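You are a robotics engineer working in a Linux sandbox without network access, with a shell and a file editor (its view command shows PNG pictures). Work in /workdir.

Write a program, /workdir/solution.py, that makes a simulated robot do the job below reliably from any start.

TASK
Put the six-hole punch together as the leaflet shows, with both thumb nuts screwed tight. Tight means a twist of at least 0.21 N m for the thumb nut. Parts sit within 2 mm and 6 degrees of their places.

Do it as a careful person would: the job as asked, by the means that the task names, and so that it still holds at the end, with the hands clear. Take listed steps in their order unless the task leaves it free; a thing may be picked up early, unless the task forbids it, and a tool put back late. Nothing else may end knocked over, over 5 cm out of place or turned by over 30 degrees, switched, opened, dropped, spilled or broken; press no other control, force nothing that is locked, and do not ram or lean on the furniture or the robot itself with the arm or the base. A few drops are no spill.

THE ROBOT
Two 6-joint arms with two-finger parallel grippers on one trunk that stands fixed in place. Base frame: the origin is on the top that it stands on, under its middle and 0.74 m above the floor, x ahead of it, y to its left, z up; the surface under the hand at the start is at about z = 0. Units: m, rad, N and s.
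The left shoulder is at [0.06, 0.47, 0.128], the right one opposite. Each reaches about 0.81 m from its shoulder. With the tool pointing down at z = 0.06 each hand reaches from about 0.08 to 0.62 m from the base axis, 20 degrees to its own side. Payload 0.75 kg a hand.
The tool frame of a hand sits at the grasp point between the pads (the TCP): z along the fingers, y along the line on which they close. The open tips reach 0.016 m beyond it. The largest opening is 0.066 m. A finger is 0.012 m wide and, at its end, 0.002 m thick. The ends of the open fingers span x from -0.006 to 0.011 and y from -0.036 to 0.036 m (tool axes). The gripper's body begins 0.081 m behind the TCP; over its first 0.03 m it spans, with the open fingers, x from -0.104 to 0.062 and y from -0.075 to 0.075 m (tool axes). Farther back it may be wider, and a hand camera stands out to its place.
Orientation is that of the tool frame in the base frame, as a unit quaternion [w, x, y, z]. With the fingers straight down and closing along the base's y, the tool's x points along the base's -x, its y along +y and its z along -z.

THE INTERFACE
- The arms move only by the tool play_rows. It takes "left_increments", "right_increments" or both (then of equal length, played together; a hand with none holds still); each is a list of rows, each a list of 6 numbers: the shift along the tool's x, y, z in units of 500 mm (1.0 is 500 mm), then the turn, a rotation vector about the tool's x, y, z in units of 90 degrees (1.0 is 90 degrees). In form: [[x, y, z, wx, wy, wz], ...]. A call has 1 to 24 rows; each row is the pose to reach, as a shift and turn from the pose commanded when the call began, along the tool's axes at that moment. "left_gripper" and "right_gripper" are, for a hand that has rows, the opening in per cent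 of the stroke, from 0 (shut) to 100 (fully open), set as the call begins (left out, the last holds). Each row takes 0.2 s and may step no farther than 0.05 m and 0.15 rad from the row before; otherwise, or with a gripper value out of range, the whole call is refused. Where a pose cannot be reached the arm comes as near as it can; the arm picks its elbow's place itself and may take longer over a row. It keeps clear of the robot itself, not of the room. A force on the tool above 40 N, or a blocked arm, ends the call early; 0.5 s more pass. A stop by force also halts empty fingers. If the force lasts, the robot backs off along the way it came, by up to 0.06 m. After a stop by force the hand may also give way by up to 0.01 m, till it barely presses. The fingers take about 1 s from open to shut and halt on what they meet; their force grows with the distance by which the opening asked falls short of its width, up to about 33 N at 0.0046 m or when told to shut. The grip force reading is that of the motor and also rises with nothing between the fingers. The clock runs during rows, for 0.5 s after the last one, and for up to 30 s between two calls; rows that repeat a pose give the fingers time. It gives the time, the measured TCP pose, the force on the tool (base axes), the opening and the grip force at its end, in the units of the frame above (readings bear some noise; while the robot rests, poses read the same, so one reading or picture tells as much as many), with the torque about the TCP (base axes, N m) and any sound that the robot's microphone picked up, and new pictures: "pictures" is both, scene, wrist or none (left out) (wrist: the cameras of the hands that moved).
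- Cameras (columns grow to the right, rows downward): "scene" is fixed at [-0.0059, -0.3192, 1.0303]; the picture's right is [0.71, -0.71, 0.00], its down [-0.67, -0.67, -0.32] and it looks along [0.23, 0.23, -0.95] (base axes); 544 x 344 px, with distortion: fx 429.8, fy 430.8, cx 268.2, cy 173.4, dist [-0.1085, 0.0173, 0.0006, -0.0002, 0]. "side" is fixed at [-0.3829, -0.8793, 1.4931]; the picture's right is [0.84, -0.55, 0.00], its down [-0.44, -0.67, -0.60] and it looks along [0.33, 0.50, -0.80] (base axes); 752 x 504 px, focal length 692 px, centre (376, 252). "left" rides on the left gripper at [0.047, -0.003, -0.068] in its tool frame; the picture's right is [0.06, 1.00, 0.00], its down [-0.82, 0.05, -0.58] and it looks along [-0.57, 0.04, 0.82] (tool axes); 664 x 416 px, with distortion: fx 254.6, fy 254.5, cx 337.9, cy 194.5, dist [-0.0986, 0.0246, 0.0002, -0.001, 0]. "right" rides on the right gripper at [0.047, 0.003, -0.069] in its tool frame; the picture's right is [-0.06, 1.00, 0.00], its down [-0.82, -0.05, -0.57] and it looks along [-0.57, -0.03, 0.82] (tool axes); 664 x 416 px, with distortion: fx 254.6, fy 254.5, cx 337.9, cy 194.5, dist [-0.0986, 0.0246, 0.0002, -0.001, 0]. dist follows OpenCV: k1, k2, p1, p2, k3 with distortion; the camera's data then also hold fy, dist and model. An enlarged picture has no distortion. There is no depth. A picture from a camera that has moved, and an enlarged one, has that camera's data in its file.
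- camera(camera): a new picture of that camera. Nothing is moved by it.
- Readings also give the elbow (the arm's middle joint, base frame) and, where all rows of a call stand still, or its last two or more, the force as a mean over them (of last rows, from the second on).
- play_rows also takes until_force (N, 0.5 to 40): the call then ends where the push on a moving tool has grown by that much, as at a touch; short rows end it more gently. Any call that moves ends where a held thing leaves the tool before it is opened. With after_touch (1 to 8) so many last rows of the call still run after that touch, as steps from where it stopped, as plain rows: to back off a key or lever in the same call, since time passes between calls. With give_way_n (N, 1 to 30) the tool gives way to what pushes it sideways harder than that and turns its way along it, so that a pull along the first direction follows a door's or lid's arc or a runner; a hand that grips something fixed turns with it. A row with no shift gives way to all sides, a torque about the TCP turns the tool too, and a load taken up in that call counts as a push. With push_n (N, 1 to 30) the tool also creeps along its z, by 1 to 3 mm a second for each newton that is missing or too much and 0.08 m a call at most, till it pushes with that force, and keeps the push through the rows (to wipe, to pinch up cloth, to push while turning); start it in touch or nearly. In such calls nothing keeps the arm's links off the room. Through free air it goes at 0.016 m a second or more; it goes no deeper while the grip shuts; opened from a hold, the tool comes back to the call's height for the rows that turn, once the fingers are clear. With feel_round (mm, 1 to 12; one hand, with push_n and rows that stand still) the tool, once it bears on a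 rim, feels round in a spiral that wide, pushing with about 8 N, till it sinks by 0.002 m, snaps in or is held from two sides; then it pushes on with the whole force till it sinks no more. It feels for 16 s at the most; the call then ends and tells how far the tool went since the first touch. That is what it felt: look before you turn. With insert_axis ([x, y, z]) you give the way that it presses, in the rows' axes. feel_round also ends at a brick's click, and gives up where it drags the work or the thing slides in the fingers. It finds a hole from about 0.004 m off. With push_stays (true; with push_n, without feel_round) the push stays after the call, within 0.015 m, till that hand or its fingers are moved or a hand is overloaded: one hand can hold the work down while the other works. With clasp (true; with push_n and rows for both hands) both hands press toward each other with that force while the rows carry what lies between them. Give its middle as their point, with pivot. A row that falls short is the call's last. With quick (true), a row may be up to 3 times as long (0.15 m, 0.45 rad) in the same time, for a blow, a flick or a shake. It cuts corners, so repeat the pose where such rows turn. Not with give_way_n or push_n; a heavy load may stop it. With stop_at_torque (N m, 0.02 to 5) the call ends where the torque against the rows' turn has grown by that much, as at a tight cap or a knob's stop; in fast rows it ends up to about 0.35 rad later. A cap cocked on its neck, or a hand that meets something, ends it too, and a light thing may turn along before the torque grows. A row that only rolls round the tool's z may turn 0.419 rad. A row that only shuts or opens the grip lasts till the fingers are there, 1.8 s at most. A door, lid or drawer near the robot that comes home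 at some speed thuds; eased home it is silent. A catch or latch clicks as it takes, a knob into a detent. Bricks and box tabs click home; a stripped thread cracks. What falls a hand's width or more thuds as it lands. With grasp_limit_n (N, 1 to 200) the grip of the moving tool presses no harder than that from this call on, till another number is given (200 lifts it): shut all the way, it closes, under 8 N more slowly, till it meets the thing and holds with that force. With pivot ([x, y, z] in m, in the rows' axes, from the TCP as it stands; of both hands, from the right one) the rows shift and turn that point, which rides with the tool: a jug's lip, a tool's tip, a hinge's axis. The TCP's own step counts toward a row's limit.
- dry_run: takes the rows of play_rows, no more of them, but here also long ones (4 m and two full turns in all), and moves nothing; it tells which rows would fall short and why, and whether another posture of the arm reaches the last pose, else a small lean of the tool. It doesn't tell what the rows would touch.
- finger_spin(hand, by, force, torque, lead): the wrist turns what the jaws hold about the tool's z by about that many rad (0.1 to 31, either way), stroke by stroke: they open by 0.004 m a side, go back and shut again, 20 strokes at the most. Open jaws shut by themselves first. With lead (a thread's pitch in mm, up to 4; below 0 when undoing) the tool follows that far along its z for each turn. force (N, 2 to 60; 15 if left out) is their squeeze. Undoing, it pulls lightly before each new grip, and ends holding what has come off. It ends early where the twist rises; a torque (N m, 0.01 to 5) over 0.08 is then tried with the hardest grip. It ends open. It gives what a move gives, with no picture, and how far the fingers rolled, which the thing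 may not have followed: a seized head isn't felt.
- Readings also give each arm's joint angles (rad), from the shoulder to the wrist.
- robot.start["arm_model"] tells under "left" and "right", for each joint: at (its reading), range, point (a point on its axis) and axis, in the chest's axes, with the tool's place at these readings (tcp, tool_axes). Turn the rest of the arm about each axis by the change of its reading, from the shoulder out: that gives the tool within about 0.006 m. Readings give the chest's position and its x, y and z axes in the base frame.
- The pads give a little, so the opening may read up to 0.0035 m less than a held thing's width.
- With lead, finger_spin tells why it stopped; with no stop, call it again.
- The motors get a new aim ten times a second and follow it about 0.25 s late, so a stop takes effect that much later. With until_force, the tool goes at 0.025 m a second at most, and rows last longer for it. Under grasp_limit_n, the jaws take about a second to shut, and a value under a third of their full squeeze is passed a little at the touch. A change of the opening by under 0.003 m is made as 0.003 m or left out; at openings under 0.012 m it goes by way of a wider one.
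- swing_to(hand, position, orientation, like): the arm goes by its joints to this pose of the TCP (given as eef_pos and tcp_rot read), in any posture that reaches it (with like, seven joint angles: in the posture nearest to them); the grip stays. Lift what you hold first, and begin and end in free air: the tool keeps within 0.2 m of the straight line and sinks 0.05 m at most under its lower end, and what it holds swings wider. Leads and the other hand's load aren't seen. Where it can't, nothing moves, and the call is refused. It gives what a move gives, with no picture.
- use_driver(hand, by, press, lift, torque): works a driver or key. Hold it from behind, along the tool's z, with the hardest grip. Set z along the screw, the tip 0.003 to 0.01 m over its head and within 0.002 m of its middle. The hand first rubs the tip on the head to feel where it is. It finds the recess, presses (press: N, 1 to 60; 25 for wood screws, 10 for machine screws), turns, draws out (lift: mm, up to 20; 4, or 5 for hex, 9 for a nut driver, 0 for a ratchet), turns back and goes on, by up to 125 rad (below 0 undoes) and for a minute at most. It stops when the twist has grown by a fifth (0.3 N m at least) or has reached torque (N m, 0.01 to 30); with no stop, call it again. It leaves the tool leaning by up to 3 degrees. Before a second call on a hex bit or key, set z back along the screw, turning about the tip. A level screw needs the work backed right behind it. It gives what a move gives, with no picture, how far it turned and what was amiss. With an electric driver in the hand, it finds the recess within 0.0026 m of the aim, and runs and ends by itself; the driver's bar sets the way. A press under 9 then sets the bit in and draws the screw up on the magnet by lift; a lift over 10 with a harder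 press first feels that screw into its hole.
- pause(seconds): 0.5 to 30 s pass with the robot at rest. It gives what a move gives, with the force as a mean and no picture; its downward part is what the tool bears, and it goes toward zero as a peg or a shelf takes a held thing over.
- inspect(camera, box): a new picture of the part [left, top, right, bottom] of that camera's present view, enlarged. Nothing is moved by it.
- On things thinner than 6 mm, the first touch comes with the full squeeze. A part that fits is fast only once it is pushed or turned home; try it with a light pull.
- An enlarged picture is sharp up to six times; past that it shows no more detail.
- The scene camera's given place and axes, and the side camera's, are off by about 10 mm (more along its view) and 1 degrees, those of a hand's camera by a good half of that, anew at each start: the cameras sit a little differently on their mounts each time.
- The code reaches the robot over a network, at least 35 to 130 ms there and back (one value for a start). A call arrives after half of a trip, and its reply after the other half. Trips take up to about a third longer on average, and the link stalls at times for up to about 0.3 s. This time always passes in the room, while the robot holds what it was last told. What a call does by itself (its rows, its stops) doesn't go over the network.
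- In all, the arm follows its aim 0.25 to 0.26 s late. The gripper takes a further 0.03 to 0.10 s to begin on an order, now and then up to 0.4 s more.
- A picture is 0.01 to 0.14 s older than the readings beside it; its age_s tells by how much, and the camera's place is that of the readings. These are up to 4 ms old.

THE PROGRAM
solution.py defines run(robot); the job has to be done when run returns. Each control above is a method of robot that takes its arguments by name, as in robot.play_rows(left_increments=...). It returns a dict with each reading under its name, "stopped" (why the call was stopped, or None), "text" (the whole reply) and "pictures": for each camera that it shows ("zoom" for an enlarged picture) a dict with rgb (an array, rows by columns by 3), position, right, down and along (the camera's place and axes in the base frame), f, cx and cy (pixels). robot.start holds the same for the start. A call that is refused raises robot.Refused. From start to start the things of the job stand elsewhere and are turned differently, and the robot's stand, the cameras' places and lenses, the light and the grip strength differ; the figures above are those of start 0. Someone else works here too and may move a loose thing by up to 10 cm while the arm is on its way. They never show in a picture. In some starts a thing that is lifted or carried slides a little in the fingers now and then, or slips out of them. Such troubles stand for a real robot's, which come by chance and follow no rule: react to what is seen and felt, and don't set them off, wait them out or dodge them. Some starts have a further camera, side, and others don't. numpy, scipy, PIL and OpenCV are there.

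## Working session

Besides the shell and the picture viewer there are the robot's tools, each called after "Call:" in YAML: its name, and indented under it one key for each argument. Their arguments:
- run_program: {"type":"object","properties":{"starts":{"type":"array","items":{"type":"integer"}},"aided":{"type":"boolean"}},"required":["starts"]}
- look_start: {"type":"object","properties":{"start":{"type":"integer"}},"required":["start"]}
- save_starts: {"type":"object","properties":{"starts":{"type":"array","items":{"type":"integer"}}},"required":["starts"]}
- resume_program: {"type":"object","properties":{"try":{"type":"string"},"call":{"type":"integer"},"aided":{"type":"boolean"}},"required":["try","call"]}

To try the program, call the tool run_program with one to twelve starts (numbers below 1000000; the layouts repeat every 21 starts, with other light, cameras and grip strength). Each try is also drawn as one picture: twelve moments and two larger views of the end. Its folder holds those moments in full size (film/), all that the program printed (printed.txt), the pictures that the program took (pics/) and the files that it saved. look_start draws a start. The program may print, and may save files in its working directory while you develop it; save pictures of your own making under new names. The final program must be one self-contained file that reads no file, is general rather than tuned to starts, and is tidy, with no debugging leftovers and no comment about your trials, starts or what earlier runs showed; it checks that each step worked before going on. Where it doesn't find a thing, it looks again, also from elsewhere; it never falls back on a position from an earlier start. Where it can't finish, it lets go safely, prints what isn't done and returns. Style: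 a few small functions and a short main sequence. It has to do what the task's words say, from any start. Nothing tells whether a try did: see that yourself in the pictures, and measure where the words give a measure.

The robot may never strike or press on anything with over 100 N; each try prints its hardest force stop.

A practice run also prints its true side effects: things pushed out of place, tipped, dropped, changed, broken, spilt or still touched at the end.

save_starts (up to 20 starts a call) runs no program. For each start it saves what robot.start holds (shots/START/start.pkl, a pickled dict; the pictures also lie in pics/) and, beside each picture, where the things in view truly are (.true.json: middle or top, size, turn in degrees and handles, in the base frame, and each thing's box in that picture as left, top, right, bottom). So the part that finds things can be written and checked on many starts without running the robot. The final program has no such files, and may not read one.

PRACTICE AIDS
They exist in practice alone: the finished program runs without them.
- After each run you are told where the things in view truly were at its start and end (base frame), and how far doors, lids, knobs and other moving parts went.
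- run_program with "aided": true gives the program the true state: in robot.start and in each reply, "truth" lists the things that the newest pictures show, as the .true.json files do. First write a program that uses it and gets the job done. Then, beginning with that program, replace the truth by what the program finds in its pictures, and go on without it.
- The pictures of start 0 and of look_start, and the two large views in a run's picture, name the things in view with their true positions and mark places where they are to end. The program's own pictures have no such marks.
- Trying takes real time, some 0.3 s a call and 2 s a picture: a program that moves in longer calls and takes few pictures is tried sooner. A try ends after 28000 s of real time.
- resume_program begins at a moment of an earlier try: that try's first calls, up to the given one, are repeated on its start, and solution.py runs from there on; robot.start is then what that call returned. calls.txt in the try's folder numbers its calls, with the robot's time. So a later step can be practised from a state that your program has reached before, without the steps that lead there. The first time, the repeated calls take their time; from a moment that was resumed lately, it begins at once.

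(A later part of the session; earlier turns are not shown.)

```bash
cd /workdir; wc -l src/*.py; grep -n "def find_placed" -A60 src/h_bench.py
```

```text
  111 src/a_geometry.py
  245 src/b_vision.py
  204 src/c_parts.py
  199 src/d_arm.py
  112 src/e_scene.py
   55 src/f_calib.py
   82 src/g_plan.py
  252 src/h_bench.py
  490 src/i_job.py
 1750 total
192:    def find_placed(self, pictures, kind):
193-        """The parts of a kind that show where the hints, which are given in the foot's frame, say that one may have been left."""
194-        seen, found = [], []
195-        for hint in (Thing(kind, self.things[0].pose @ hint.pose) for hint in self.hints if hint.kind is kind):
196-            result = identify_placed(pictures, kind, hint.pose, lambda picture: self.in_front(picture, hint))
197-            seen.append(Thing(kind, result.pose, result.quality))
198-            note("  hint", kind.name, xyy(inv(self.things[0].pose) @ result.pose), result.quality)  # DEV
199-        for thing in sorted(seen, key=lambda thing: -thing.quality):
200-            if thing.quality > .45 and vacant(thing.middle, [], found + self.all(kind)):
201-                found.append(thing)
202-        return found
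203-
204-    def find(self, pictures, kind, count):
205-        """Adds the likeliest things of a kind that the pictures show where nothing else is known to be."""
206-        known, found = self.solids(), self.find_placed(pictures, kind)
207-        grid = self.surface(table_grid(1.5)) if kind.round else table_grid(4)
208-        for lying in (False, True) if kind in (SPRING, PIN) else (False,):
209-            for T in candidates(pictures, kind, grid, count + (12 if kind.round else 4), lying):
210-                sure = [thing for thing in found if thing.quality > SURE]
211-                if len(sure) < count and vacant(T[:3, 3] + Z * (8 if lying else kind.spot[2] - 2), known, sure):
212-                    result = max(((identify_lying if lying else identify)(pictures, kind, S)
213-                                  for S in (self.on_surfaces(T) if kind.round else [T])), key=lambda f: f.quality)
214-                    thing = Thing(kind, result.pose, result.quality)
215-                    better = [other for other in found if other.quality > thing.quality]
216-                    if thing.quality > .35 and thing.pose[2, 3] > -5 and vacant(thing.middle, known, better):
217-                        found = [other for other in found if vacant(other.middle, [], [thing])] + [thing]
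218-        self.things += sorted(found, key=lambda thing: -thing.quality)[:count]
219-
220-    def find_parts(self, pictures):
221-        """Finds the parts that aren't known, and again after a closer look at the doubtful ones."""
222-        known = list(self.things)
223-        for again in (False, True):
224-            doubtful = [thing for thing in self.things if thing not in known and (thing.quality < SURE or thing.leaning)]
225-            for thing in doubtful:
226-                pictures = pictures + self.close_views(thing.middle)
227-            self.things = [thing for thing in self.things if thing not in doubtful]
228-            for kind, count in COUNTS.items():
229-                if len(self.all(kind)) < count and (doubtful or not again):
230-                    self.find(pictures, kind, count - len(self.all(kind)))
231-
232-    def in_front(self, picture, thing):
233-        """The outlines of the fingers and of the things that stand higher than this one."""
234-        camera, level = picture.camera(), thing.solids()[0].bounds[1][2] - 3
235-        return picture.fingers() + [
236-            apply(inv(camera), solid.corners()) for other in self.things if other is not thing and other.kind is not LEAFLET
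237-            for solid in other.solids() if solid.bounds[1][2] > level and solid.bounds[0][2] < camera[2, 3]]
238-
239-    def measure(self, picture, thing, doubt, held=None, model=None):
240-        """Fits a thing where it is expected; held is its pose in the tool's frame, if it is in the fingers."""
241-        def bare_edges(eye):
242-            edges = model(eye)
243-            return edges[abs(apply(held, edges[:, :3])[:, 1]) < picture.opening / 2 + (-.3 if thing.kind.round else 9)]
244-
245-        outlines, model = self.in_front(picture, thing), model or thing.kind.edges
246-        if thing.kind is SPRING:
247-            return fit_coil(picture, thing.pose, doubt, picture.mask(outlines))
248-        if held is None:
249-            return fit([picture], model, thing.pose, doubt, lambda _: outlines)
250-        return fit([picture], bare_edges, thing.pose, doubt, lambda _: outlines[2 * len(FINGER_PARTS):])
251-
252-
```

```bash
cd /workdir; grep -n "def green_share" -A28 src/b_vision.py; grep -n "def identify_placed" -A50 src/e_scene.py; grep -n "def head_edges" -A14 src/c_parts.py; grep -n "def shows_seated" -A40 src/i_job.py
```

```text
42:    def green_share(self, body, covers=()):
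43-        """How much of a convex body (corner points in the base frame) shows green, of what the covers leave free."""
44-        outline, *covers = (apply(inv(self.camera()), corners) for corners in (body, *covers))
45-        inside = (1 - self.mask([outline])) * self.mask(self.fingers() + covers)
46-        return np.mean(self.green(.17)[inside > 0]) if inside.sum() > 100 else np.nan
47-
48-    def coils_filled(self):
49-        """A copy that shows green springs as solid green, and nothing else."""
50-        gap = 1 + 2 * int(self.focal[0] / 90 + 1)
51-        green = cv2.morphologyEx(self.green(.3), cv2.MORPH_CLOSE, cv2.getStructuringElement(cv2.MORPH_ELLIPSE, (gap, gap)))
52-        filled = copy(self)
53-        filled.rgb = np.uint8(100 + green[..., None] * [-50, 50, 0])
54-        return filled
55-
56-    def logarithmic(self):
57-        return np.log(self.rgb.astype(np.float32) + 12)
58-
59-    def linear(self):
60-        return cv2.GaussianBlur((self.rgb.astype(np.float32) / 255) ** 1.5, (0, 0), .7)
61-
62-
63-def ramp(values, low, high):
64-    return np.clip((values - low) / (high - low), 0, 1)
65-
66-
67-def sample(image, uv):
68-    uv = uv.astype(np.float32)
69-    return cv2.remap(image, uv[..., 0], uv[..., 1], cv2.INTER_LINEAR, borderMode=cv2.BORDER_REPLICATE)
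70-
97:def identify_placed(pictures, kind, T, hidden_by):
98-    """The best fit of a part that was let go on the punch near T, where it may lean; of a pin, only the head shows."""
99-    views = best_views(pictures, kind, T)
100-    doubt = spread(1.5, 1.5, 1.5, .12, .12, .001) if kind.round else spread(2, 2, 5, .02, .06, .01)
101-    return fit(views, head_edges, T, doubt, hidden_by) if kind is PIN else fit_kind(views, kind, T, doubt, hidden_by=hidden_by)
102-
103-
104-def identify_lying(pictures, kind, T):
105-    """The best fit of a spring that lies at T, or of a pin whose head lies there."""
106-    slope, middle, sweep = (.15, 33, 2 * np.pi) if kind is PIN else (0, 10, np.pi)
107-    poses = [T @ turn(Z, yaw) @ shift(z=kind.grip[0] / 2) @ turn(Y, np.pi / 2 - slope) @ shift(z=-middle)
108-             for yaw in np.arange(0, sweep, np.pi / 6)]
109-    views, doubt = best_views(pictures, kind, poses[0]), about(Z * middle, spread(1, 2.5, 2.5, .2, .02, .001))
110-    return max((fit_kind(views, kind, L, doubt, tries=1) for L in poses), key=lambda f: f.quality)
111-
112-
112:def head_edges(eye):
113-    return np.vstack([tube(eye, 7, 30, 39.1, ANY), arc(Z * 40, 6.15, ANY, 28 * (eye[2] > 45))])
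114-
115-
116-def below_head(eye):
117-    """Up to what heights a pin's shank and its shoulder show under its head."""
118-    return 29.5 - max(0, eye[2] - 30) / norm(eye[:2]) * np.array([4.6, 3.2])
119-
120-
121-def pin_edges(eye):
122-    shank, shoulder = below_head(eye)
123-    return np.vstack([head_edges(eye), tube(eye, 2.6, 0, np.clip(shank, 0, 20), ANY, (shank > 0, False)),
124-                      tube(eye, 4, 23, max(shoulder, 23), ANY, (False, False))])
125-
126-
341:def shows_seated(picture, part, T):
342-    """Whether a picture from the side shows a spring's coils in this pose, or a pin's head that hides the upper ones."""
343-    if part.kind is SPRING:
344-        share = picture.green_share(cylinder(6, 5, 13).moved(T).corners())
345-        note("  side spring", float(share))  # DEV
346-        return share > .15
347-    found = fit([picture], head_edges, T, about(Z * 35, spread(.7, .7, 1.5, .01, .01, .001)))
348-    share = picture.green_share(cylinder(6, 31, 39).moved(T).corners())
349-    note("  side pin", found.quality, tw6(inv(T) @ found.pose)[:3], float(share))  # DEV
350-    return found.quality > .4 and seated(found.pose, T, 1.8) and share < .1
351-
352-
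353-def check_row(bench):
354-    """Looks at the springs and pins from the side, and again from elsewhere if one is not seen in its seat."""
355-    guide, unseen = bench.all(GUIDE)[0], bench.all(SPRING, fitted=True) + bench.all(PIN, fitted=True)
356-    for _ in range(3):
357-        picture = bench.side_view(guide)
358-        frame = bench.measure(picture, guide, spread(2, 2, 1, .003, .003, .005)).pose
359-        for part in unseen:
360-            part.checked = shows_seated(picture, part, frame @ inv(guide.pose) @ part.pose)
361-        unseen = [part for part in unseen if not part.checked]
362-        if not unseen:
363-            return
364-    for part in unseen:
365-        part.fitted, bench.focus = False, part.middle
366-    raise Setback(f"a {unseen[0].kind.name} is not in its seat")
367-
368-
369-def run_down(arm, strokes, way=1):
370-    """Turns a nut stroke by stroke with a light grip; tells whether it has come to a stop."""
371-    middle, options = arm.command[5], dict(grasp_limit_n=12, stop_at_torque=.1) if way > 0 else {}
372-    for _ in range(strokes):
373-        arm.roll(middle - way * STROKE, NUT.grip[0] + 6)
374-        stopped = arm.roll(middle + way * STROKE, 0, 80, **options)
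375-        note("  stroke", stopped, arm.q[5] - middle, arm.opening, arm.moment) if stopped else 0  # DEV
376-        if stopped:
377-            break
378-    arm.roll(middle, NUT.grip[0] + 6, grasp_limit_n=200)
379-    return stopped
380-
381-
```

```bash
cd /workdir; cat src/i_job.py
```

```text
# ---------------------------------------------------------------- the job

@dataclass
class Step:
    """Where parts of one kind go; the heights are those of their undersides, in the base part's frame."""
    kind: Kind
    base: Kind
    places: tuple
    clear: float   # above this the part is free to move sideways
    rims: tuple    # edges on which it can catch
    seat: float


STEPS = [Step(DIE, FOOT, (0,), 58, (58, 43), 16), Step(COLLAR, FOOT, STUDS, 58, (58, 43), 22),
         Step(GUIDE, FOOT, (0,), 58, (58, 43), 30), Step(NUT, FOOT, STUDS, 58, (58,), 51),
         Step(SPRING, GUIDE, PUNCHES, 14, (14,), 11), Step(PIN, GUIDE, PUNCHES, 31, (11,), 1),
         Step(PRESS, GUIDE, (0,), 59, (59,), 41)]
HOVER = 32
MOST_SETBACKS = 7
NUT_HOME, STROKE = 44, .95
LEAST_TWIST, FULL_TWIST = .31, .38  # N m as read, of which the wrist's friction takes about .05


@dataclass
class Plan:
    arm: Arm
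    pick: np.ndarray    # the part's pose, turned so that the grasp suits it
    opening: float
    aside: float        # how far the closing fingers draw a bar out of a tight spot
    grasp: np.ndarray
    target: np.ndarray  # the pose that the part is to have


def empty_places(bench, step):
    taken = [apply(inv(base.pose), part.pose[:3, 3])[0]
             for base, part in product(bench.all(step.base), bench.all(step.kind, fitted=True))]
    return [x for x in step.places if all(abs(x - other) > 9 for other in taken)]


def seated(T, seat, tolerance):
    gap = inv(seat) @ T
    return gap[2, 3] < tolerance and norm(gap[:2, 3]) < tolerance and norm(gap[:2, 2]) < .12


def next_seats(bench, step, part):
    """The outermost empty places that no other loose part lies on; the inner ones stay free for a leaning hand."""
    base, others = bench.all(step.base)[0].pose, [other for other in bench.all(step.kind, fitted=False) if other is not part]
    empty = [x for x in empty_places(bench, step) if vacant(apply(base, X * x), [], others)]
    return [base @ shift(x, 0, step.seat) for x in empty if all(other * x <= x * x for other in empty)]


def free_spots(bench, part):
    """Roomy places on the table, well within the nearer arm's reach."""
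    grid = table_grid(15, np.array([[30, -380], [400, 380]])).reshape(-1, 3)
    room = np.min([solid.distance(grid + 10 * Z) for solid in bench.solids(part)], axis=0)
    worth = np.minimum(room, 60) - abs(norm(grid - [60, 470 * np.sign(part.middle[1]), 0], axis=1) - 330) / 8
    return [shift(*spot) for spot in RANDOM.permutation(grid[np.argsort(-worth)[:20]])[:4]]


def make_plan(bench, part, targets, chance, worst):
    """The arm, grasp and target that leave the most room, here and there; with chance, one of the good ones."""
    kind, solids, width = part.kind, bench.solids(part), part.kind.grip[0]
    ways = [(width + 12, 0, 0), (width + 7, 0, 1)] + [(width + 23, aside, 5) for aside in (-8, 8) if not kind.round]
    balls = {opening: gripper_balls(opening) for opening in (width + 4, *(way[0] for way in ways))}
    body, plans = balls[width + 4][balls[width + 4][:, 2] < -30], []
    placing = np.vstack([balls[width + 4], *[SIGHT_LINE] * (kind in (SPRING, PIN))])
    for arm, pitch in product(bench.arms, np.radians(range(-30, 31, 10) if part.upright else [45, 50, 55, 60])):
        G, lean = grasp(kind, pitch, part.upright), max(2 * pitch, -8 * pitch)
        lean += 2 * (kind is PIN and .3 < pitch < .8)  # its head would hide its shank from the camera
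        if any(np.min(solid.distance(apply(G, body[:, :3])) - body[:, 3]) < 7 for solid in kind.solids):
            continue
        picks = ranked(((merit(arm, part.pose @ S @ shift(y=aside) @ G, HOVER, balls[opening], solids) - cost, part.pose @ S, opening, aside)
                        for S in symmetries(kind, part.upright) for opening, aside, cost in ways), worst - 10, chance)
        places = ranked(((merit(arm, T @ S @ G, 45, placing, solids), T @ S)
                         for T in targets for S in symmetries(kind) if picks), worst - 10, chance)
        plans += [(here + there - lean, Plan(arm, *pick, G, target))
                  for (here, *pick), (there, target) in product(picks[:12:3 if kind.round else 1], places[:4:3])]
    for total, plan in ranked(plans, worst):
        arm = plan.arm
        bench.park(bench.other(arm))
        ends = [arm.joints(T @ plan.grasp) for T in (plan.pick @ shift(y=plan.aside), plan.target)]
        note("merit", total)  # DEV
        if arm.reaches([q for end in ends for q in (raised(arm, end, 130), end, raised(arm, end, 130))][:5]):
            return plan
    return None


def picture_of(arm, part):
    return arm.look(part.corners() if part.kind in (COLLAR, SPRING, PIN) else None)


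def see_base(bench, base, picture):
    """The pose of the foot or the guide bar as this picture has it."""
    found = bench.measure(picture, base, spread(2, 2, 1, .003, .003, .01))
    if found.quality < .4:
        raise Setback(f"the {base.kind.name} is not where it was")
    bench.shift_punch(found.pose @ inv(base.pose))
    return found.pose


class Carry:
    """One part in one hand, from where it is found to where it is let go."""

    def __init__(self, bench, part, plan):
        self.bench, self.part, self.plan = bench, part, plan
        self.arm, self.kind, self.held = plan.arm, part.kind, inv(plan.grasp)

    def holding(self):
        return -5.5 < self.arm.opening - self.kind.grip[0] < 1.8

    def check_grip(self):
        if not self.holding():
            raise Setback(f"the {self.kind.name} is not in the fingers")
        self.part.pose = self.arm.tool(self.arm.q) @ self.held

    def fetch(self, lift=HOVER):
        """Looks at the part from close by, grips it and lifts it."""
        arm, part, plan, kind = self.arm, self.part, self.plan, self.kind
        part.pose = plan.pick
        self.bench.travel(arm, shift(z=HOVER) @ part.pose @ shift(y=plan.aside) @ plan.grasp, opening=plan.opening)
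        pinch = apply(part.pose, Z * kind.grip[1])
        above = pinch[2] - (kind.grip[1] if part.upright else kind.grip[0] / 2) - self.bench.surface(pinch * [[1, 1, 0]])[0, 2]
        resting = (kind is SPRING and not part.leaning or not part.upright) and abs(above) < 3.5  # one picture shows their height poorly
        part.pose = shift(z=-above * resting) @ part.pose
        if not kind.round:
            doubt = spread(3, 3, 1.5, .002, .01, .01)
        elif part.upright:
            lean = .04 if part.leaning else .002
            doubt = about(Z * kind.grip[1], spread(3, 3, .2 if resting else 1, lean, lean, .001))
        else:
            doubt = about(Z * kind.grip[1], spread(.2 if resting else 1, 3, 3, .15, .02, .001))
        found = self.bench.measure(picture_of(arm, part), part, doubt)
        if found.quality < .45:
            raise Setback(f"the {kind.name} is not where it was")
        part.pose = plan.pick = found.pose @ shift(y=plan.aside)
        T = part.pose @ plan.grasp
        arm.glide(shift(z=14) @ T, 12)
        arm.glide(T)
        arm.settle(T, (.8, .8, 1, .015, .015, .015))
        arm.grip(0)
        self.held = inv(arm.tool(arm.q)) @ part.pose
        self.held[1, 3] -= apply(self.held, Z * kind.grip[1])[1]
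        self.check_grip()
        arm.rise(lift)
        self.check_grip()

    def see_part(self, picture, sunk=False):
        """Measures how the part sits in the fingers, and searches more widely if it seems to have slid.
        A pin's lean shows only by its shank, which its head or, once it has sunk in, its spring may hide."""
        self.check_grip()
        pinch, eye = Z * self.kind.grip[1], (inv(self.held) @ self.arm.mount())[:3, 3]
        model = head_edges if self.kind is PIN and (sunk or below_head(eye)[0] < 5) else None

        def measured(along, down, lean):
            doubt = about(pinch, spread(along, .3, down, .005, .003 if model else lean, .0003 if self.kind.round else .01))
            return self.bench.measure(picture, self.part, doubt, self.held, model)

        if self.kind is SPRING:  # its distance doesn't show well, so it has either kept its height or slid straight down
            found = measured(1.5, .15, .1)
            if abs(apply(inv(self.part.pose) @ found.pose, pinch)[0]) > 1.3:
                found = measured(.2, 4, .1)
        else:
            found = measured(.3 if model and sunk else 1.5, 1.5, .03)
            if found.quality < SURE:
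                wider = measured(3, 4, .1)
                found = wider if wider.quality > found.quality + .12 else found
        if found.quality > .3:
            self.part.pose, self.held = found.pose, inv(self.arm.tool(self.arm.q)) @ found.pose

    def set_down(self, place):
        """Stands the part on the bench in this pose."""
        arm = self.arm
        self.bench.travel(arm, shift(z=HOVER) @ place @ inv(self.held), held=self.part)
        self.see_part(picture_of(arm, self.part))
        T = place @ inv(self.held)
        arm.glide(shift(z=9) @ T)
        arm.settle(T, (.6, .6, 1, .02, .02, .02), self.held[:3, 3], hovering=True)
        arm.glide(shift(z=-.5) @ T, 3)
        self.check_grip()
        self.let_go()

    def deliver(self):
        self.set_down(self.plan.target)

    def let_go(self):
        self.arm.grip(self.kind.grip[0] + 5)
        self.arm.rise(HOVER)

    def give_up(self):
        """Puts a part that is still held back where it came from, and draws the hand clear."""
        try:
            if self.holding():
                self.arm.rise(max(0, 50 - self.part.pose[2, 3]) + 25)
                self.check_grip()
                self.set_down(self.plan.pick)
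        finally:
            self.bench.focus = self.arm.tool(self.arm.q)[:3, 3]
            self.let_go()


class Fitting(Carry):
    """Takes a part to its seat in the punch."""

    def __init__(self, bench, part, plan, step):
        super().__init__(bench, part, plan)
        self.step, self.base = step, bench.all(step.base)[0]
        self.frame = self.base.pose
        self.seat = inv(self.frame) @ plan.target

    def tool_at(self, height, aside=(0, 0)):
        return self.frame @ shift(*aside, height - self.step.seat) @ self.seat @ inv(self.held)

    def viewpoint(self):
        """A tool pose near the seat from which the base part shows best; the hand would hide the narrow guide bar."""
        if self.base.kind is FOOT:
            return self.tool_at(self.step.clear + 14)
        arm, picture, solids = self.arm, copy(self.arm.lens), self.bench.solids(self.part)
        balls = np.vstack([gripper_balls(arm.opening), self.part.balls(arm.tool(arm.q))]) + [0, 0, 0, 6]

        def doubt(T):
            if merit(arm, T, 0, balls, solids) < -2:
                return np.inf
            picture.q, picture.opening, self.part.pose = arm.joints(T), arm.opening, T @ self.held
            slope = Edges(picture, GUIDE.edges, self.frame, picture.mask(self.bench.in_front(picture, self.base))).slope
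            return np.trace(about(-self.seat[:3, 3], inv(slope.T @ slope + inv(spread(2, 2, 1, .003, .003, .01))))[:2, :2])

        height = max(self.step.clear, 31) + 14
        moves = [np.zeros(6), *RANDOM.uniform((-45, -45, 0, -.2, -.2, -1.6), (45, 45, 40, .2, .2, 1.6), (150, 6))]
        T = min((self.tool_at(height + move[2], move[:2]) @ twist([0, 0, 0, *move[3:]]) for move in moves), key=doubt)
        self.check_grip()
        return T

    def aim(self, aside):
        """Measures the part and its seat in one place, hovers over the seat and dips by the shoulder alone."""
        arm, rim = self.arm, self.step.rims[0]
        self.bench.travel(arm, self.viewpoint(), held=self.part)
        self.check_grip()
        whole = arm.look()
        self.see_part(picture_of(arm, self.part) if self.kind in (COLLAR, SPRING, PIN) else whole)
        self.frame = see_base(self.bench, self.base, whole) @ shift(*aside)
        if self.kind is PIN:
            self.check_spring(whole)
        if self.base.kind is GUIDE:
            self.bench.travel(arm, self.tool_at(max(self.step.clear, 31) + 8), held=self.part)
        arm.glide(self.tool_at(rim + 4))
        tolerances = (.35, .35, 1, .02, .02, .05) if self.kind.round else (.4, .4, 1, .008, .008, .0025)
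        arm.settle(self.tool_at(rim - 1), tolerances, self.held[:3, 3], hovering=True)
        for _ in range(2):
            above = (inv(self.frame) @ arm.tool(arm.q) @ self.held)[2, 3] - rim
            if above > -2.3:
                arm.follow([arm.dipped(above + 4)], step=3)

    def check_spring(self, picture):
        """A pin may only go where its spring still stands."""
        spring = min(self.bench.all(SPRING, fitted=True), key=lambda spring: norm(spring.middle - apply(self.frame, self.seat[:3, 3])))
        share = picture.green_share(spring.corners(), [pin.corners() for pin in self.bench.all(PIN)])
        note("  spring share", float(share))  # DEV
        if share < .08:
            spring.fitted = False
            raise Setback("a spring has left its pocket")

    def height(self):
        """That of the part's underside, at the higher end of a bar."""
        self.check_grip()
        if self.kind not in (COLLAR, NUT):
            self.see_part(picture_of(self.arm, self.part), sunk=True)
        T = inv(self.frame) @ self.part.pose
        note("  at", xyy(inv(self.seat) @ T) + [0, 0, self.step.seat, 0, 0, 0], self.arm.robot.last[self.arm.side + "_wrist_force"])  # DEV
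        return T[2, 3] + abs(T[2, 0]) * (self.kind.spot[0] / 2 - 15) * (not self.kind.round)

    def work_past(self, rim):
        """Sways the part down past a rim, wider each time; a little way only, as a bar that catches at one end would wedge."""
        for depth, swing in ((4, .011),) if self.kind is SPRING else ((2.7, .013), (3.5, .016), (4.5, .022), (6, .028)):
            height = self.height()
            if height < rim - 1.7:
                return True
            if height < rim + 1.5:
                self.arm.glide(self.tool_at(rim + 1), 4)
            self.arm.sway(self.arm.joints(self.tool_at(rim - depth)), swing * np.array([1, 1, .7 * (not self.kind.round)]))
        return self.height() < rim - 1.7

    def lower(self):
        arm, step = self.arm, self.step
        for rim in step.rims:
            if rim < step.rims[0]:
                arm.glide(self.tool_at(rim + (-3.5 if self.kind.round else 4.5)), 4)
            if not self.work_past(rim):
                return False
        if step.seat > step.rims[-1] - 4:
            return True
        arm.glide(self.tool_at(step.seat - .5), 4)
        return self.work_past(step.seat + 4)

    def deliver(self):
        """Aims at the seat, and if the part doesn't go in, a little to each side of it."""
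        for aside in ((0, 0), (0, 0), (.7, 0), (-.7, 0), (0, .7), (0, -.7)):
            self.aim(aside)
            if self.lower():
                return self.release()
            self.arm.glide(self.tool_at(self.step.clear + 8), 5)
            self.check_grip()
        raise Setback(f"the {self.kind.name} does not go in")

    def release(self):
        """Lets go and checks that the part sits in its place; steel on steel shows only a part of its outline."""
        part = self.part
        self.let_go()
        part.pose = self.frame @ self.seat
        found = self.bench.measure(picture_of(self.arm, part), part, spread(1, 1, 1.5, .05, .05, .005))
        if found.quality < (.55 if self.kind is SPRING else .28) or not seated(found.pose, part.pose, 3):
            raise Setback(f"the {self.kind.name} has not stayed in its place")
        part.pose, part.fitted = self.base.pose @ self.seat, True


def choose(bench, step, chance):
    """A loose part of a step's kind on its way to a seat, or to a free spot if it has to be stood up first."""
    punch = [solid for thing in bench.things if thing.fitted for solid in thing.solids()]
    loose = sorted(bench.all(step.kind, fitted=False),
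                   key=lambda part: (min(solid.distance(part.middle) for solid in punch) > 20, part.quality < .5, part.upright))
    for worst, part in product((-6, -20), loose):
        bench.focus = part.middle
        plan = (part.upright or part.kind is PIN) and make_plan(bench, part, next_seats(bench, step, part), chance, worst)
        if plan:
            return Fitting(bench, part, plan, step)
        plan = not part.upright and make_plan(bench, part, free_spots(bench, part), chance, worst)
        if plan:
            return Carry(bench, part, plan)
    raise Setback(f"no {step.kind.name} is to be seen where a hand can take it")


def fit_part(bench, step, chance):
    carry = choose(bench, step, chance)
    try:
        carry.fetch(max(HOVER, step.clear + 8 - step.seat))
        carry.deliver()
    except TROUBLES:
        carry.give_up()
        raise


def shows_seated(picture, part, T):
    """Whether a picture from the side shows a spring's coils in this pose, or a pin's head that hides the upper ones."""
    if part.kind is SPRING:
        share = picture.green_share(cylinder(6, 5, 13).moved(T).corners())
        note("  side spring", float(share))  # DEV
        return share > .15
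    found = fit([picture], head_edges, T, about(Z * 35, spread(.7, .7, 1.5, .01, .01, .001)))
    share = picture.green_share(cylinder(6, 31, 39).moved(T).corners())
    note("  side pin", found.quality, tw6(inv(T) @ found.pose)[:3], float(share))  # DEV
    return found.quality > .4 and seated(found.pose, T, 1.8) and share < .1


def check_row(bench):
    """Looks at the springs and pins from the side, and again from elsewhere if one is not seen in its seat."""
    guide, unseen = bench.all(GUIDE)[0], bench.all(SPRING, fitted=True) + bench.all(PIN, fitted=True)
    for _ in range(3):
        picture = bench.side_view(guide)
        frame = bench.measure(picture, guide, spread(2, 2, 1, .003, .003, .005)).pose
        for part in unseen:
            part.checked = shows_seated(picture, part, frame @ inv(guide.pose) @ part.pose)
        unseen = [part for part in unseen if not part.checked]
        if not unseen:
            return
    for part in unseen:
        part.fitted, bench.focus = False, part.middle
    raise Setback(f"a {unseen[0].kind.name} is not in its seat")


def run_down(arm, strokes, way=1):
    """Turns a nut stroke by stroke with a light grip; tells whether it has come to a stop."""
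    middle, options = arm.command[5], dict(grasp_limit_n=12, stop_at_torque=.1) if way > 0 else {}
    for _ in range(strokes):
        arm.roll(middle - way * STROKE, NUT.grip[0] + 6)
        stopped = arm.roll(middle + way * STROKE, 0, 80, **options)
        note("  stroke", stopped, arm.q[5] - middle, arm.opening, arm.moment) if stopped else 0  # DEV
        if stopped:
            break
    arm.roll(middle, NUT.grip[0] + 6, grasp_limit_n=200)
    return stopped


def twist_home(arm):
    """Turns a nut on in small steps with the hardest grip, till the pads slip; tells the twist that it has borne."""
    middle = arm.command[5]
    arm.roll(middle - STROKE / 2)
    arm.grip(0)
    twists, borne, opening = [0], 0, arm.opening
    while borne < FULL_TWIST and arm.command[5] < middle + STROKE and arm.opening > opening - 1.3:
        arm.roll(arm.command[5] + .04)
        twists.append(arm.moment)
        borne = np.mean(sorted(twists)[-2:])
        note("  twist %.3f %.3f" % (arm.command[5] - middle, arm.q[5] - arm.command[5]), arm.moment, arm.opening)  # DEV
        if borne > LEAST_TWIST and arm.moment < borne - .03:
            break
    arm.roll(arm.command[5] - .03)
    arm.roll(middle, NUT.grip[0] + 6)
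    return borne


def tighten(bench, nut):
    """Screws a nut that sits on its stud down, with the hand upright and the fingers clear of the guide bar's post."""
    foot, G, balls, solids = bench.things[0], grasp(NUT, 0), gripper_balls(36), bench.solids(nut)
    seats = [shift(*apply(inv(foot.pose), nut.pose[:3, 3])) @ S for S in symmetries(FOOT)]
    arm, seat = max(product(bench.arms, seats), key=lambda option: min(
        merit(option[0], foot.pose @ option[1] @ turn(Z, yaw) @ G, HOVER, balls, solids) for yaw in (-1, 0, 1)))
    bench.focus, borne = nut.middle, 0
    bench.travel(arm, shift(z=15) @ foot.pose @ seat @ G, opening=NUT.grip[0] + 8)
    try:
        for _ in range(12):
            picture = arm.look()
            frame = see_base(bench, foot, picture)
            nut.pose = frame @ seat
            found = bench.measure(picture, nut, spread(.6, .6, 2, .005, .005, .001))
            note("nut", xyy(inv(frame) @ found.pose))  # DEV
            nut.fitted = found.quality > .4
            if not nut.fitted:
                raise Setback("a thumb nut is not on its stud")
            seat[2, 3] = (inv(frame) @ found.pose)[2, 3]
            nut.pose, nut.checked = foot.pose @ seat, borne > LEAST_TWIST and seat[2, 3] < NUT_HOME + 1.8
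            if nut.checked:
                return
            T = frame @ seat @ shift(z=-.5) @ G
            arm.glide(T)
            arm.settle(T, (.4, .4, 1, .01, .01, .05), 0 * Z)
            stopped, low = run_down(arm, 6), seat[2, 3] < NUT_HOME + 4
            borne = twist_home(arm) if stopped and low else 0
            if stopped and not low:
                run_down(arm, 3, way=-1)
        raise Setback("a thumb nut does not come tight")
    finally:
        arm.grip(NUT.grip[0] + 8, grasp_limit_n=200)
        arm.rise(HOVER)


def undone(bench):
    return [step for step in STEPS if empty_places(bench, step)]


def recover(bench):
    """Looks the bench over again; a part that has reached its seat after all counts as fitted."""
    step = undone(bench)[0]
    base = inv(bench.things[0].pose) @ bench.all(step.base)[0].pose
    places = [base @ shift(x) for x in empty_places(bench, step)]
    bench.hints = [Thing(step.kind, place @ shift(z=z)) for place in places for z in (step.seat, *step.rims)]
    bench.look_again()
    for part, place in product(bench.all(step.kind, fitted=False), places):
        seat = bench.things[0].pose @ place @ shift(z=step.seat)
        if part.quality > .5 and seated(part.pose, seat, 1.6):
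            part.pose, part.fitted = seat, True


def advance(bench, chance):
    """Does the next thing that the leaflet asks for."""
    unchecked = [part for part in bench.things if part.kind in (NUT, SPRING, PIN) and part.fitted and not part.checked]
    if not unchecked:
        fit_part(bench, undone(bench)[0], chance)
    elif unchecked[0].kind is NUT:
        tighten(bench, unchecked[0])
    else:
        check_row(bench)


def finish(bench):
    """Takes both hands away and says what is left to do."""
    for arm in bench.arms:
        try:
            bench.park(arm)
        except TROUBLES:
            arm.follow([arm.dipped(-100)])
    left = [step.kind.name for step in undone(bench)]
    left += ["tightening a thumb nut" for nut in bench.all(NUT, fitted=True) if not nut.checked]
    print("Not done: " + ", ".join(left) if left else "The punch is put together.")


def run(robot):
    bench, setbacks, lost = Bench(robot), 0, False
    while undone(bench) and setbacks < MOST_SETBACKS:
        try:
            if not bench.things:
                bench.start(variation=min(setbacks, 1))
            elif lost:
                recover(bench)
            else:
                advance(bench, chance=min(setbacks, 2))
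            lost = False
        except TROUBLES as trouble:
            note("SETBACK", trouble, "" if isinstance(trouble, Setback) else traceback.format_exc())  # DEV
            print("Setback:", str(trouble)[:90])
            setbacks, lost = setbacks + 1, True
    finish(bench)
```

```bash
cd /workdir; sed -n 1,192p src/h_bench.py
```

```text
# ---------------------------------------------------------------- the bench and what is on it

# Tool poses of the left arm, mirrored for the right one: x, y, z, yaw, pitch and roll, the last three in degrees.
PARKED = (300, 380, 250, 30, 0, 0)
SURVEY_VIEWS = [(290, 360, 270, 90, 25, 0), (220, 170, 270, 90, 25, 0), (210, 130, 250, 90, 0, 0), (110, 200, 270, 0, 25, 0),
                (370, 200, 250, 0, -15, 0), (330, 190, 250, 0, 0, 0), (280, 130, 270, 0, 25, 0)]
CALIBRATION_VIEWS = [(230, 40, 160, 0, 10, 0), (300, 80, 160, -50, 20, 0), (250, 20, 150, -90, 0, 10), (200, 60, 140, -30, -15, -15),
                     (300, 70, 140, 20, 5, 15), (270, 110, 150, 60, 0, -10), (250, 60, 140, 100, -10, 0), (270, 80, 160, 150, 5, -15)]
HALVES, FINGERTIPS = ((0, 0, 350, 219), (314, 0, 664, 219)), (182, 70, 494, 265)
COUNTS = {DIE: 1, GUIDE: 1, PRESS: 1, COLLAR: 2, NUT: 2, SPRING: 6, PIN: 6}
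SURE = .6


def view_pose(arm, view, variation=0):
    """The tool pose of a view; with variation, one near it if that is in reach."""
    x, y, z, yaw, pitch, roll = view + variation * RANDOM.uniform(-1, 1, 6) * [25, 25, 0, 20, 4, 4]
    T = downward((x, y * arm.sign, z), *np.radians([-yaw * arm.sign, pitch, -roll * arm.sign]))
    return view_pose(arm, view) if variation and not allowed(arm.joints(T)) else T


def vacant(point, solids, things):
    return all(s.distance(point) > 0 for s in solids) and all(norm((point - t.middle)[:2]) > 11 for t in things)


def foot_guesses(pictures):
    """Where the foot may be; the robot's own bases are as grey as it is."""
    return [T for T in candidates(pictures, FOOT, table_grid(4), 10)
            if all(solid.distance(T[:3, 3] + 5 * Z) > 35 for solid in ROBOT_BODY)][:3]


class Bench:
    """The arms, and the things as they were last seen."""

    def __init__(self, robot):
        self.arms = [Arm(robot, "left"), Arm(robot, "right")]
        self.things, self.focus, self.hints = [], 0 * Z, []

    def all(self, kind, fitted=None):
        return [t for t in self.things if t.kind is kind and fitted in (None, t.fitted)]

    def solids(self, *without):
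        return ROBOT_BODY + [solid for thing in self.things if thing not in without for solid in thing.solids()]

    def surface(self, grid):
        """Lifts points of the table onto the boards, the foot and the bars."""
        for solid in (s for t in self.things if t.kind is not LEAFLET for s in t.solids() if not s.radius):
            top = solid.frame[2, 3] + solid.half[2]
            grid[(solid.distance(grid * [1, 1, 0] + Z * solid.frame[2, 3]) < 0) & (grid[..., 2] < top), 2] = top
        return grid

    def on_surfaces(self, T):
        """T, set on each of the surfaces that are near it."""
        heights = self.surface(arc(T[:3, 3] * [1, 1, 0], 8, ANY, 8)[:, :3])[:, 2]
        return [shift(z=z - T[2, 3]) @ T for z in np.unique(heights)]

    def travel(self, arm, T, held=None, opening=None):
        """Takes the tool to a pose by a clear way, with the other arm parked."""
        self.park(self.other(arm))
        arm.parked = False
        self.move(arm, T, held, opening)

    def other(self, arm):
        return self.arms[arm is self.arms[0]]

    def park(self, arm):
        if not arm.parked:
            self.move(arm, view_pose(arm, PARKED))
        arm.parked = True

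    def move(self, arm, T, held=None, opening=None):
        goal, balls = arm.joints(T), gripper_balls(max(arm.opening, opening or 0))
        if not np.isfinite(goal).all():
            raise Setback("a pose is out of reach")
        if held:
            balls = np.vstack([balls, held.balls(arm.tool(arm.q))])
        other = self.other(arm)
        hand = cylinder(120, 20, 400).moved(shift(*other.tool(other.q)[:3, 3]))
        waypoints = route(arm, goal, balls, self.solids(held) + [hand])
        grip = held and inv(arm.tool(arm.q)) @ held.pose
        arm.follow([q for last, q in zip([arm.q, *waypoints], waypoints) if q is goal or abs(q - last).max() > .01], opening=opening)
        arm.catch_up()
        if held:
            held.pose = arm.tool(arm.q) @ grip

    def survey(self, arm, variation):
        pictures = []
        for view in SURVEY_VIEWS:
            self.travel(arm, view_pose(arm, view, variation), opening=66)
            pictures += [arm.zoom(half) for half in HALVES]
        return pictures

    def easy_views(self, poses):
        """The arms that can take these tool poses with room to spare; the easiest first, with some chance."""
        balls, solids = gripper_balls(66) + [0, 0, 0, 25], self.solids()
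        options = ((merit(arm, T, 0, balls, solids) - arm.parked, arm, T) for arm, T in product(self.arms, poses))
        return [option[1:] for option in ranked(options, -6, .5)]

    def close_views(self, place):
        """Pictures of a place from close by, from sides that are picked anew each time."""
        views = self.easy_views([downward(place, *angles) @ shift(84, 0, -125)
                                 for angles in RANDOM.uniform((0, -.3), (2 * np.pi, .4), (24, 2))])
        pictures = []
        for arm, T in sorted(views[:12:4], key=lambda view: view[0].parked):
            self.travel(arm, T, opening=66)
            pictures.append(arm.look(cylinder(70, 0, 20).moved(shift(*place)).corners()))
        return pictures

    def side_view(self, bar):
        """A picture of what stands on a bar, from low down at one side of it."""
        views = self.easy_views([bar.pose @ downward(Z * 28, side + yaw, pitch) @ shift(140, 0, -55) for side in (-np.pi / 2, np.pi / 2)
                                 for yaw, pitch in RANDOM.uniform((-.4, -.05), (.4, .15), (16, 2))])
        if not views:
            raise Setback(f"no hand can look at the {bar.kind.name} from the side")
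        arm, T = views[0]
        self.travel(arm, T, opening=66)
        return arm.look(box(180, 30, 0, 59).moved(bar.pose).corners())

    def start(self, variation):
        """Looks the bench over, calibrates both arms on the foot and the bars, and finds the parts."""
        for arm in self.arms:
            arm.errors = np.zeros(18)
            arm.swing(arm.joints(view_pose(arm, PARKED)))
            arm.parked = True
        wide, close, fingers = [], [], []
        for arm in self.arms:
            for view, opening in zip(SURVEY_VIEWS, (24, 45, 62)):
                self.travel(arm, view_pose(arm, view), opening=opening)
                fingers.append(arm.zoom(FINGERTIPS))
            wide += self.survey(arm, variation)
            arm.wood = wood_colour([picture for picture in wide if picture.arm is arm])
            for view in CALIBRATION_VIEWS:
                self.travel(arm, view_pose(arm, view, variation))
                close.append(arm.look())
        self.calibrate(fingers, close, wide)
        self.find_parts(wide)

    def look_again(self):
        """Finds the foot, the boards and all loose parts anew, with a close look at where the last trouble was."""
        pictures = self.close_views(self.focus * [1, 1, 0] + 20 * Z)
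        for arm in sorted(self.arms, key=lambda arm: arm.parked):
            pictures += self.survey(arm, variation=1)
        foot = self.things[0].pose
        fits = [identify(pictures, FOOT, T) for T in [foot, *foot_guesses(pictures)]]
        found = max(fits, key=lambda f: f.quality).pose
        self.shift_punch(found @ turn(Z, np.pi * (found[:3, 0] @ foot[:3, 0] < 0)) @ inv(foot))
        self.things = [thing for thing in self.things if thing.fitted or thing.kind is LEAFLET]
        for kind in (PIN_BLOCK, PEG_BOARD):
            self.find(pictures, kind, 1)
        self.find_parts(pictures)

    def shift_punch(self, change):
        """Moves what is put together so far by the part of this change that lies in the table's plane."""
        foot = self.things[0].pose
        change = foot @ twist(untwist(inv(foot) @ change @ foot) * [1, 1, 0, 0, 0, 1]) @ inv(foot)
        for thing in self.things:
            if thing.fitted:
                thing.pose = change @ thing.pose

    def calibrate_on_foot(self, fingers, close):
        for guess in foot_guesses(close):
            for arm in self.arms:
                arm.errors = np.zeros(18)
            calibration = Calibration(self.arms, [guess])
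            for picture in fingers:
                calibration.sight(picture, lambda eye: finger_edges(picture.opening))
                calibration.adjust()
            for picture in close:
                calibration.sight(picture, FOOT.edges, 0)
                calibration.adjust()
            if all(sum(s[0].arm is arm and s[1] == 0 for s in calibration.sightings) >= 3 for arm in self.arms):
                return calibration
        raise Setback("the foot does not show clearly")

    def calibrate(self, fingers, close, wide):
        """Calibrates on the foot alone, and then once more on all large things that show."""
        calibration = self.calibrate_on_foot(fingers, close)
        self.things = [Thing(FOOT, calibration.poses[0], fitted=True)]
        for kind in (PIN_BLOCK, PEG_BOARD, LEAFLET, GUIDE, DIE, PRESS):
            self.find(wide + close, kind, 1)
        marks = [thing for thing in self.things if thing.kind in (FOOT, DIE, GUIDE, PRESS, PIN_BLOCK)]
        calibration.poses = [thing.pose for thing in marks]
        calibration.adjust()
        calibration.sightings = [s for s in calibration.sightings if s[1] is None]
        for (k, thing), picture in product(enumerate(marks), close + wide):
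            edges = Edges(picture, thing.kind.edges, thing.pose, picture.mask(picture.fingers()))
            if len(edges.uv) > .7 * edges.hidden:
                calibration.sight(picture, thing.kind.edges, k)
        calibration.adjust()
        for thing, T in zip(marks, calibration.poses):
            thing.pose = T

    def find_placed(self, pictures, kind):
```

```bash
cd /workdir; cat src/e_scene.py; sed -n 70,245p src/b_vision.py | grep -n "Fit\b\|^def \|^class " 
```

```text
# ---------------------------------------------------------------- finding things on the table

TABLE = np.array([[-110, -540], [610, 560]])


def table_grid(step, region=TABLE):
    return np.stack(np.meshgrid(*(np.arange(a, b, step) for a, b in region.T), [0.], indexing="ij"), -1)[:, :, 0]


def wood_colour(pictures):
    pixels = np.vstack([p.logarithmic()[::8, ::8][p.mask(p.fingers())[::8, ::8] > 0] for p in pictures])
    chroma = pixels @ np.array([COOL, [-.5, 1, -.5]]).T
    return np.median(chroma[chroma[:, 0] < np.percentile(chroma[:, 0], 70)], axis=0)


def colours(picture, free):
    """Coolness, greenness and lightness of each pixel, against the wood of the table."""
    image = cv2.GaussianBlur(picture.logarithmic(), (0, 0), 1) @ np.float32([COOL, [-.5, 1, -.5], LIGHT]).T
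    return image - np.float32([*picture.arm.wood, np.median(image[::4, ::4, 2][free[::4, ::4] > 0])])


def top_view(pictures, likeness, grid):
    """The mean likeness of the grid's points in the pictures that show them, and how well they are shown."""
    total, shown = np.zeros((2, *grid.shape[:2]), np.float32)
    for picture in pictures:
        points, free = apply(inv(picture.camera()), grid).astype(np.float32), picture.mask(picture.fingers())
        uv = picture.pixels(points)
        weight = sample(free, uv) * (points[..., 2] > 20) * picture.focal[0] / norm(points, axis=-1)
        total += weight * sample(likeness(*np.moveaxis(colours(picture, free), -1, 0)), uv)
        shown += weight
    return total / (shown + 1e-6), ramp(shown, 0, .5)


def candidates(pictures, kind, grid, count, lying=False):
    """Poses on the grid at which a spot of the kind's colour and shape stands out most from its surroundings."""
    (length, width, height), step = kind.spot, grid[1, 0, 0] - grid[0, 0, 0]
    image, shown = top_view(pictures, kind.likeness, grid + Z * (10 if lying else height))
    reach = step * int((max(length, width) / 2 + 25) / step)
    offsets = table_grid(step, np.array([[-reach, -reach], [reach + 1, reach + 1]]))
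    found = []
    for yaw in [0] if kind.round else np.arange(-np.pi / 2, np.pi / 2, 10 / length):
        outside = (norm(offsets, axis=-1) - width / 2 if kind.round else
                   np.max(abs(apply(turn(Z, -yaw), offsets))[..., :2] - [length / 2, width / 2], -1))
        means = []
        for zone in ((outside < 0) & (outside > -20), (outside > 2) & (outside < min(12, width / 2))):
            total, seen = (cv2.filter2D(m, -1, np.float32(zone / zone.sum()), borderType=cv2.BORDER_CONSTANT)
                           for m in (image * shown, shown))
            means.append(total / (seen + .15))
        score = means[0] - means[1]
        peaks = (score == cv2.dilate(score, np.ones((9, 9)))) & (score > max(.08, score.max() / 8))
        found += [(value, yaw, place) for value, place in zip(score[peaks], grid[peaks])]
    chosen = []
    for _, yaw, place in sorted(found, key=lambda f: -f[0]):
        if len(chosen) < count and all(norm(T[:3, 3] - place) > max(12, width * .8) for T in chosen):
            chosen.append(shift(*place) @ turn(Z, yaw))
    return chosen


def best_views(pictures, kind, T, count=3):
    def worth(picture):
        edges = Edges(picture, kind.edges, T, picture.mask(picture.fingers()))
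        return len(edges.uv) ** 2 / (len(edges.uv) + edges.hidden) * picture.focal[0] / norm(picture.camera()[:3, 3] - T[:3, 3])
    scored = sorted(((worth(picture), picture) for picture in pictures), key=lambda s: -s[0])
    return [picture for value, picture in scored[:count] if value > 0]


def fit_kind(pictures, kind, guess, covariance, **options):
    if kind is SPRING:
        pictures = [picture.coils_filled() for picture in pictures]
    return fit(pictures, kind.edges, guess, covariance, **options)


def identify(pictures, kind, T):
    """The best fit of a thing of this kind that stands near T."""
    if kind in (PEG_BOARD, PIN_BLOCK, LEAFLET):
        quarters = (1, 3) if kind is LEAFLET else range(4)
        T = max((T @ turn(Z, k * np.pi / 2) for k in quarters), key=lambda option: option[0, 0])
        return fit_kind(best_views(pictures, kind, T), kind, T, spread(6, 6, 1, .002, .002, .05))
    if kind.round:
        return identify_standing(best_views(pictures, kind, T), kind, T)
    T, doubt = (T, spread(5, 4, 1, .005, .005, .02)) if kind is FOOT else (T @ shift(z=8), spread(5, 4, 5, .01, .04, .02))
    return fit_kind(best_views(pictures, kind, T, 4), kind, T, doubt)


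def identify_standing(views, kind, T):
    """The fit of a round part that stands straight, or of a squat one that leans on an edge if that is clearly better."""
    straight = fit_kind(views, kind, T, spread(2, 2, 1.5, .01, .01, .001), tries=2)
    if kind in (SPRING, PIN) or not .15 < straight.quality < .7:
        return straight
    middle = Z * kind.spot[2] / 2
    poses = [T @ shift(*middle + Z) @ turn(axis, .25) @ shift(*-middle) for axis in (X, Y, -X, -Y)]
    fits = [fit_kind(views, kind, L, about(middle, spread(2, 2, 2, .16, .16, .001)), tries=1) for L in poses]
    leaning = max(fits, key=lambda f: f.quality * (f.pose[2, 2] > .72))
    return leaning if leaning.quality > max(straight.quality + .12, .5) else straight


def identify_placed(pictures, kind, T, hidden_by):
    """The best fit of a part that was let go on the punch near T, where it may lean; of a pin, only the head shows."""
    views = best_views(pictures, kind, T)
    doubt = spread(1.5, 1.5, 1.5, .12, .12, .001) if kind.round else spread(2, 2, 5, .02, .06, .01)
    return fit(views, head_edges, T, doubt, hidden_by) if kind is PIN else fit_kind(views, kind, T, doubt, hidden_by=hidden_by)


def identify_lying(pictures, kind, T):
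    """The best fit of a spring that lies at T, or of a pin whose head lies there."""
    slope, middle, sweep = (.15, 33, 2 * np.pi) if kind is PIN else (0, 10, np.pi)
    poses = [T @ turn(Z, yaw) @ shift(z=kind.grip[0] / 2) @ turn(Y, np.pi / 2 - slope) @ shift(z=-middle)
             for yaw in np.arange(0, sweep, np.pi / 6)]
    views, doubt = best_views(pictures, kind, poses[0]), about(Z * middle, spread(1, 2.5, 2.5, .2, .02, .001))
    return max((fit_kind(views, kind, L, doubt, tries=1) for L in poses), key=lambda f: f.quality)


11:def line(a, b, colour, count):
17:def arc(centre, radius, colour, count, middle=0, half=np.pi):
23:def block(eye, length, width, bottom, top, colour, shaded=False):
39:def tube(eye, radius, bottom, top, colour, ends=(True, True)):
51:def holes(places, z, radius, count=10):
56:class Fit:
62:class Edges:
107:def rough_fit(views, model, T, covariance):
123:def fine_fit(views, model, T, guess, prior):
136:    return Fit(T, information, np.sum(matches) / (len(matches) + 8))
139:def fit(pictures, model, guess, covariance, hidden_by=Picture.fingers, tries=3):
147:def fit_coil(picture, guess, covariance, free):
173:        fits.append((misfit + 4 * v @ prior @ v, Fit(guess @ twist([*v[:5], 0]), slope @ slope.T, share ** 3)))
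```

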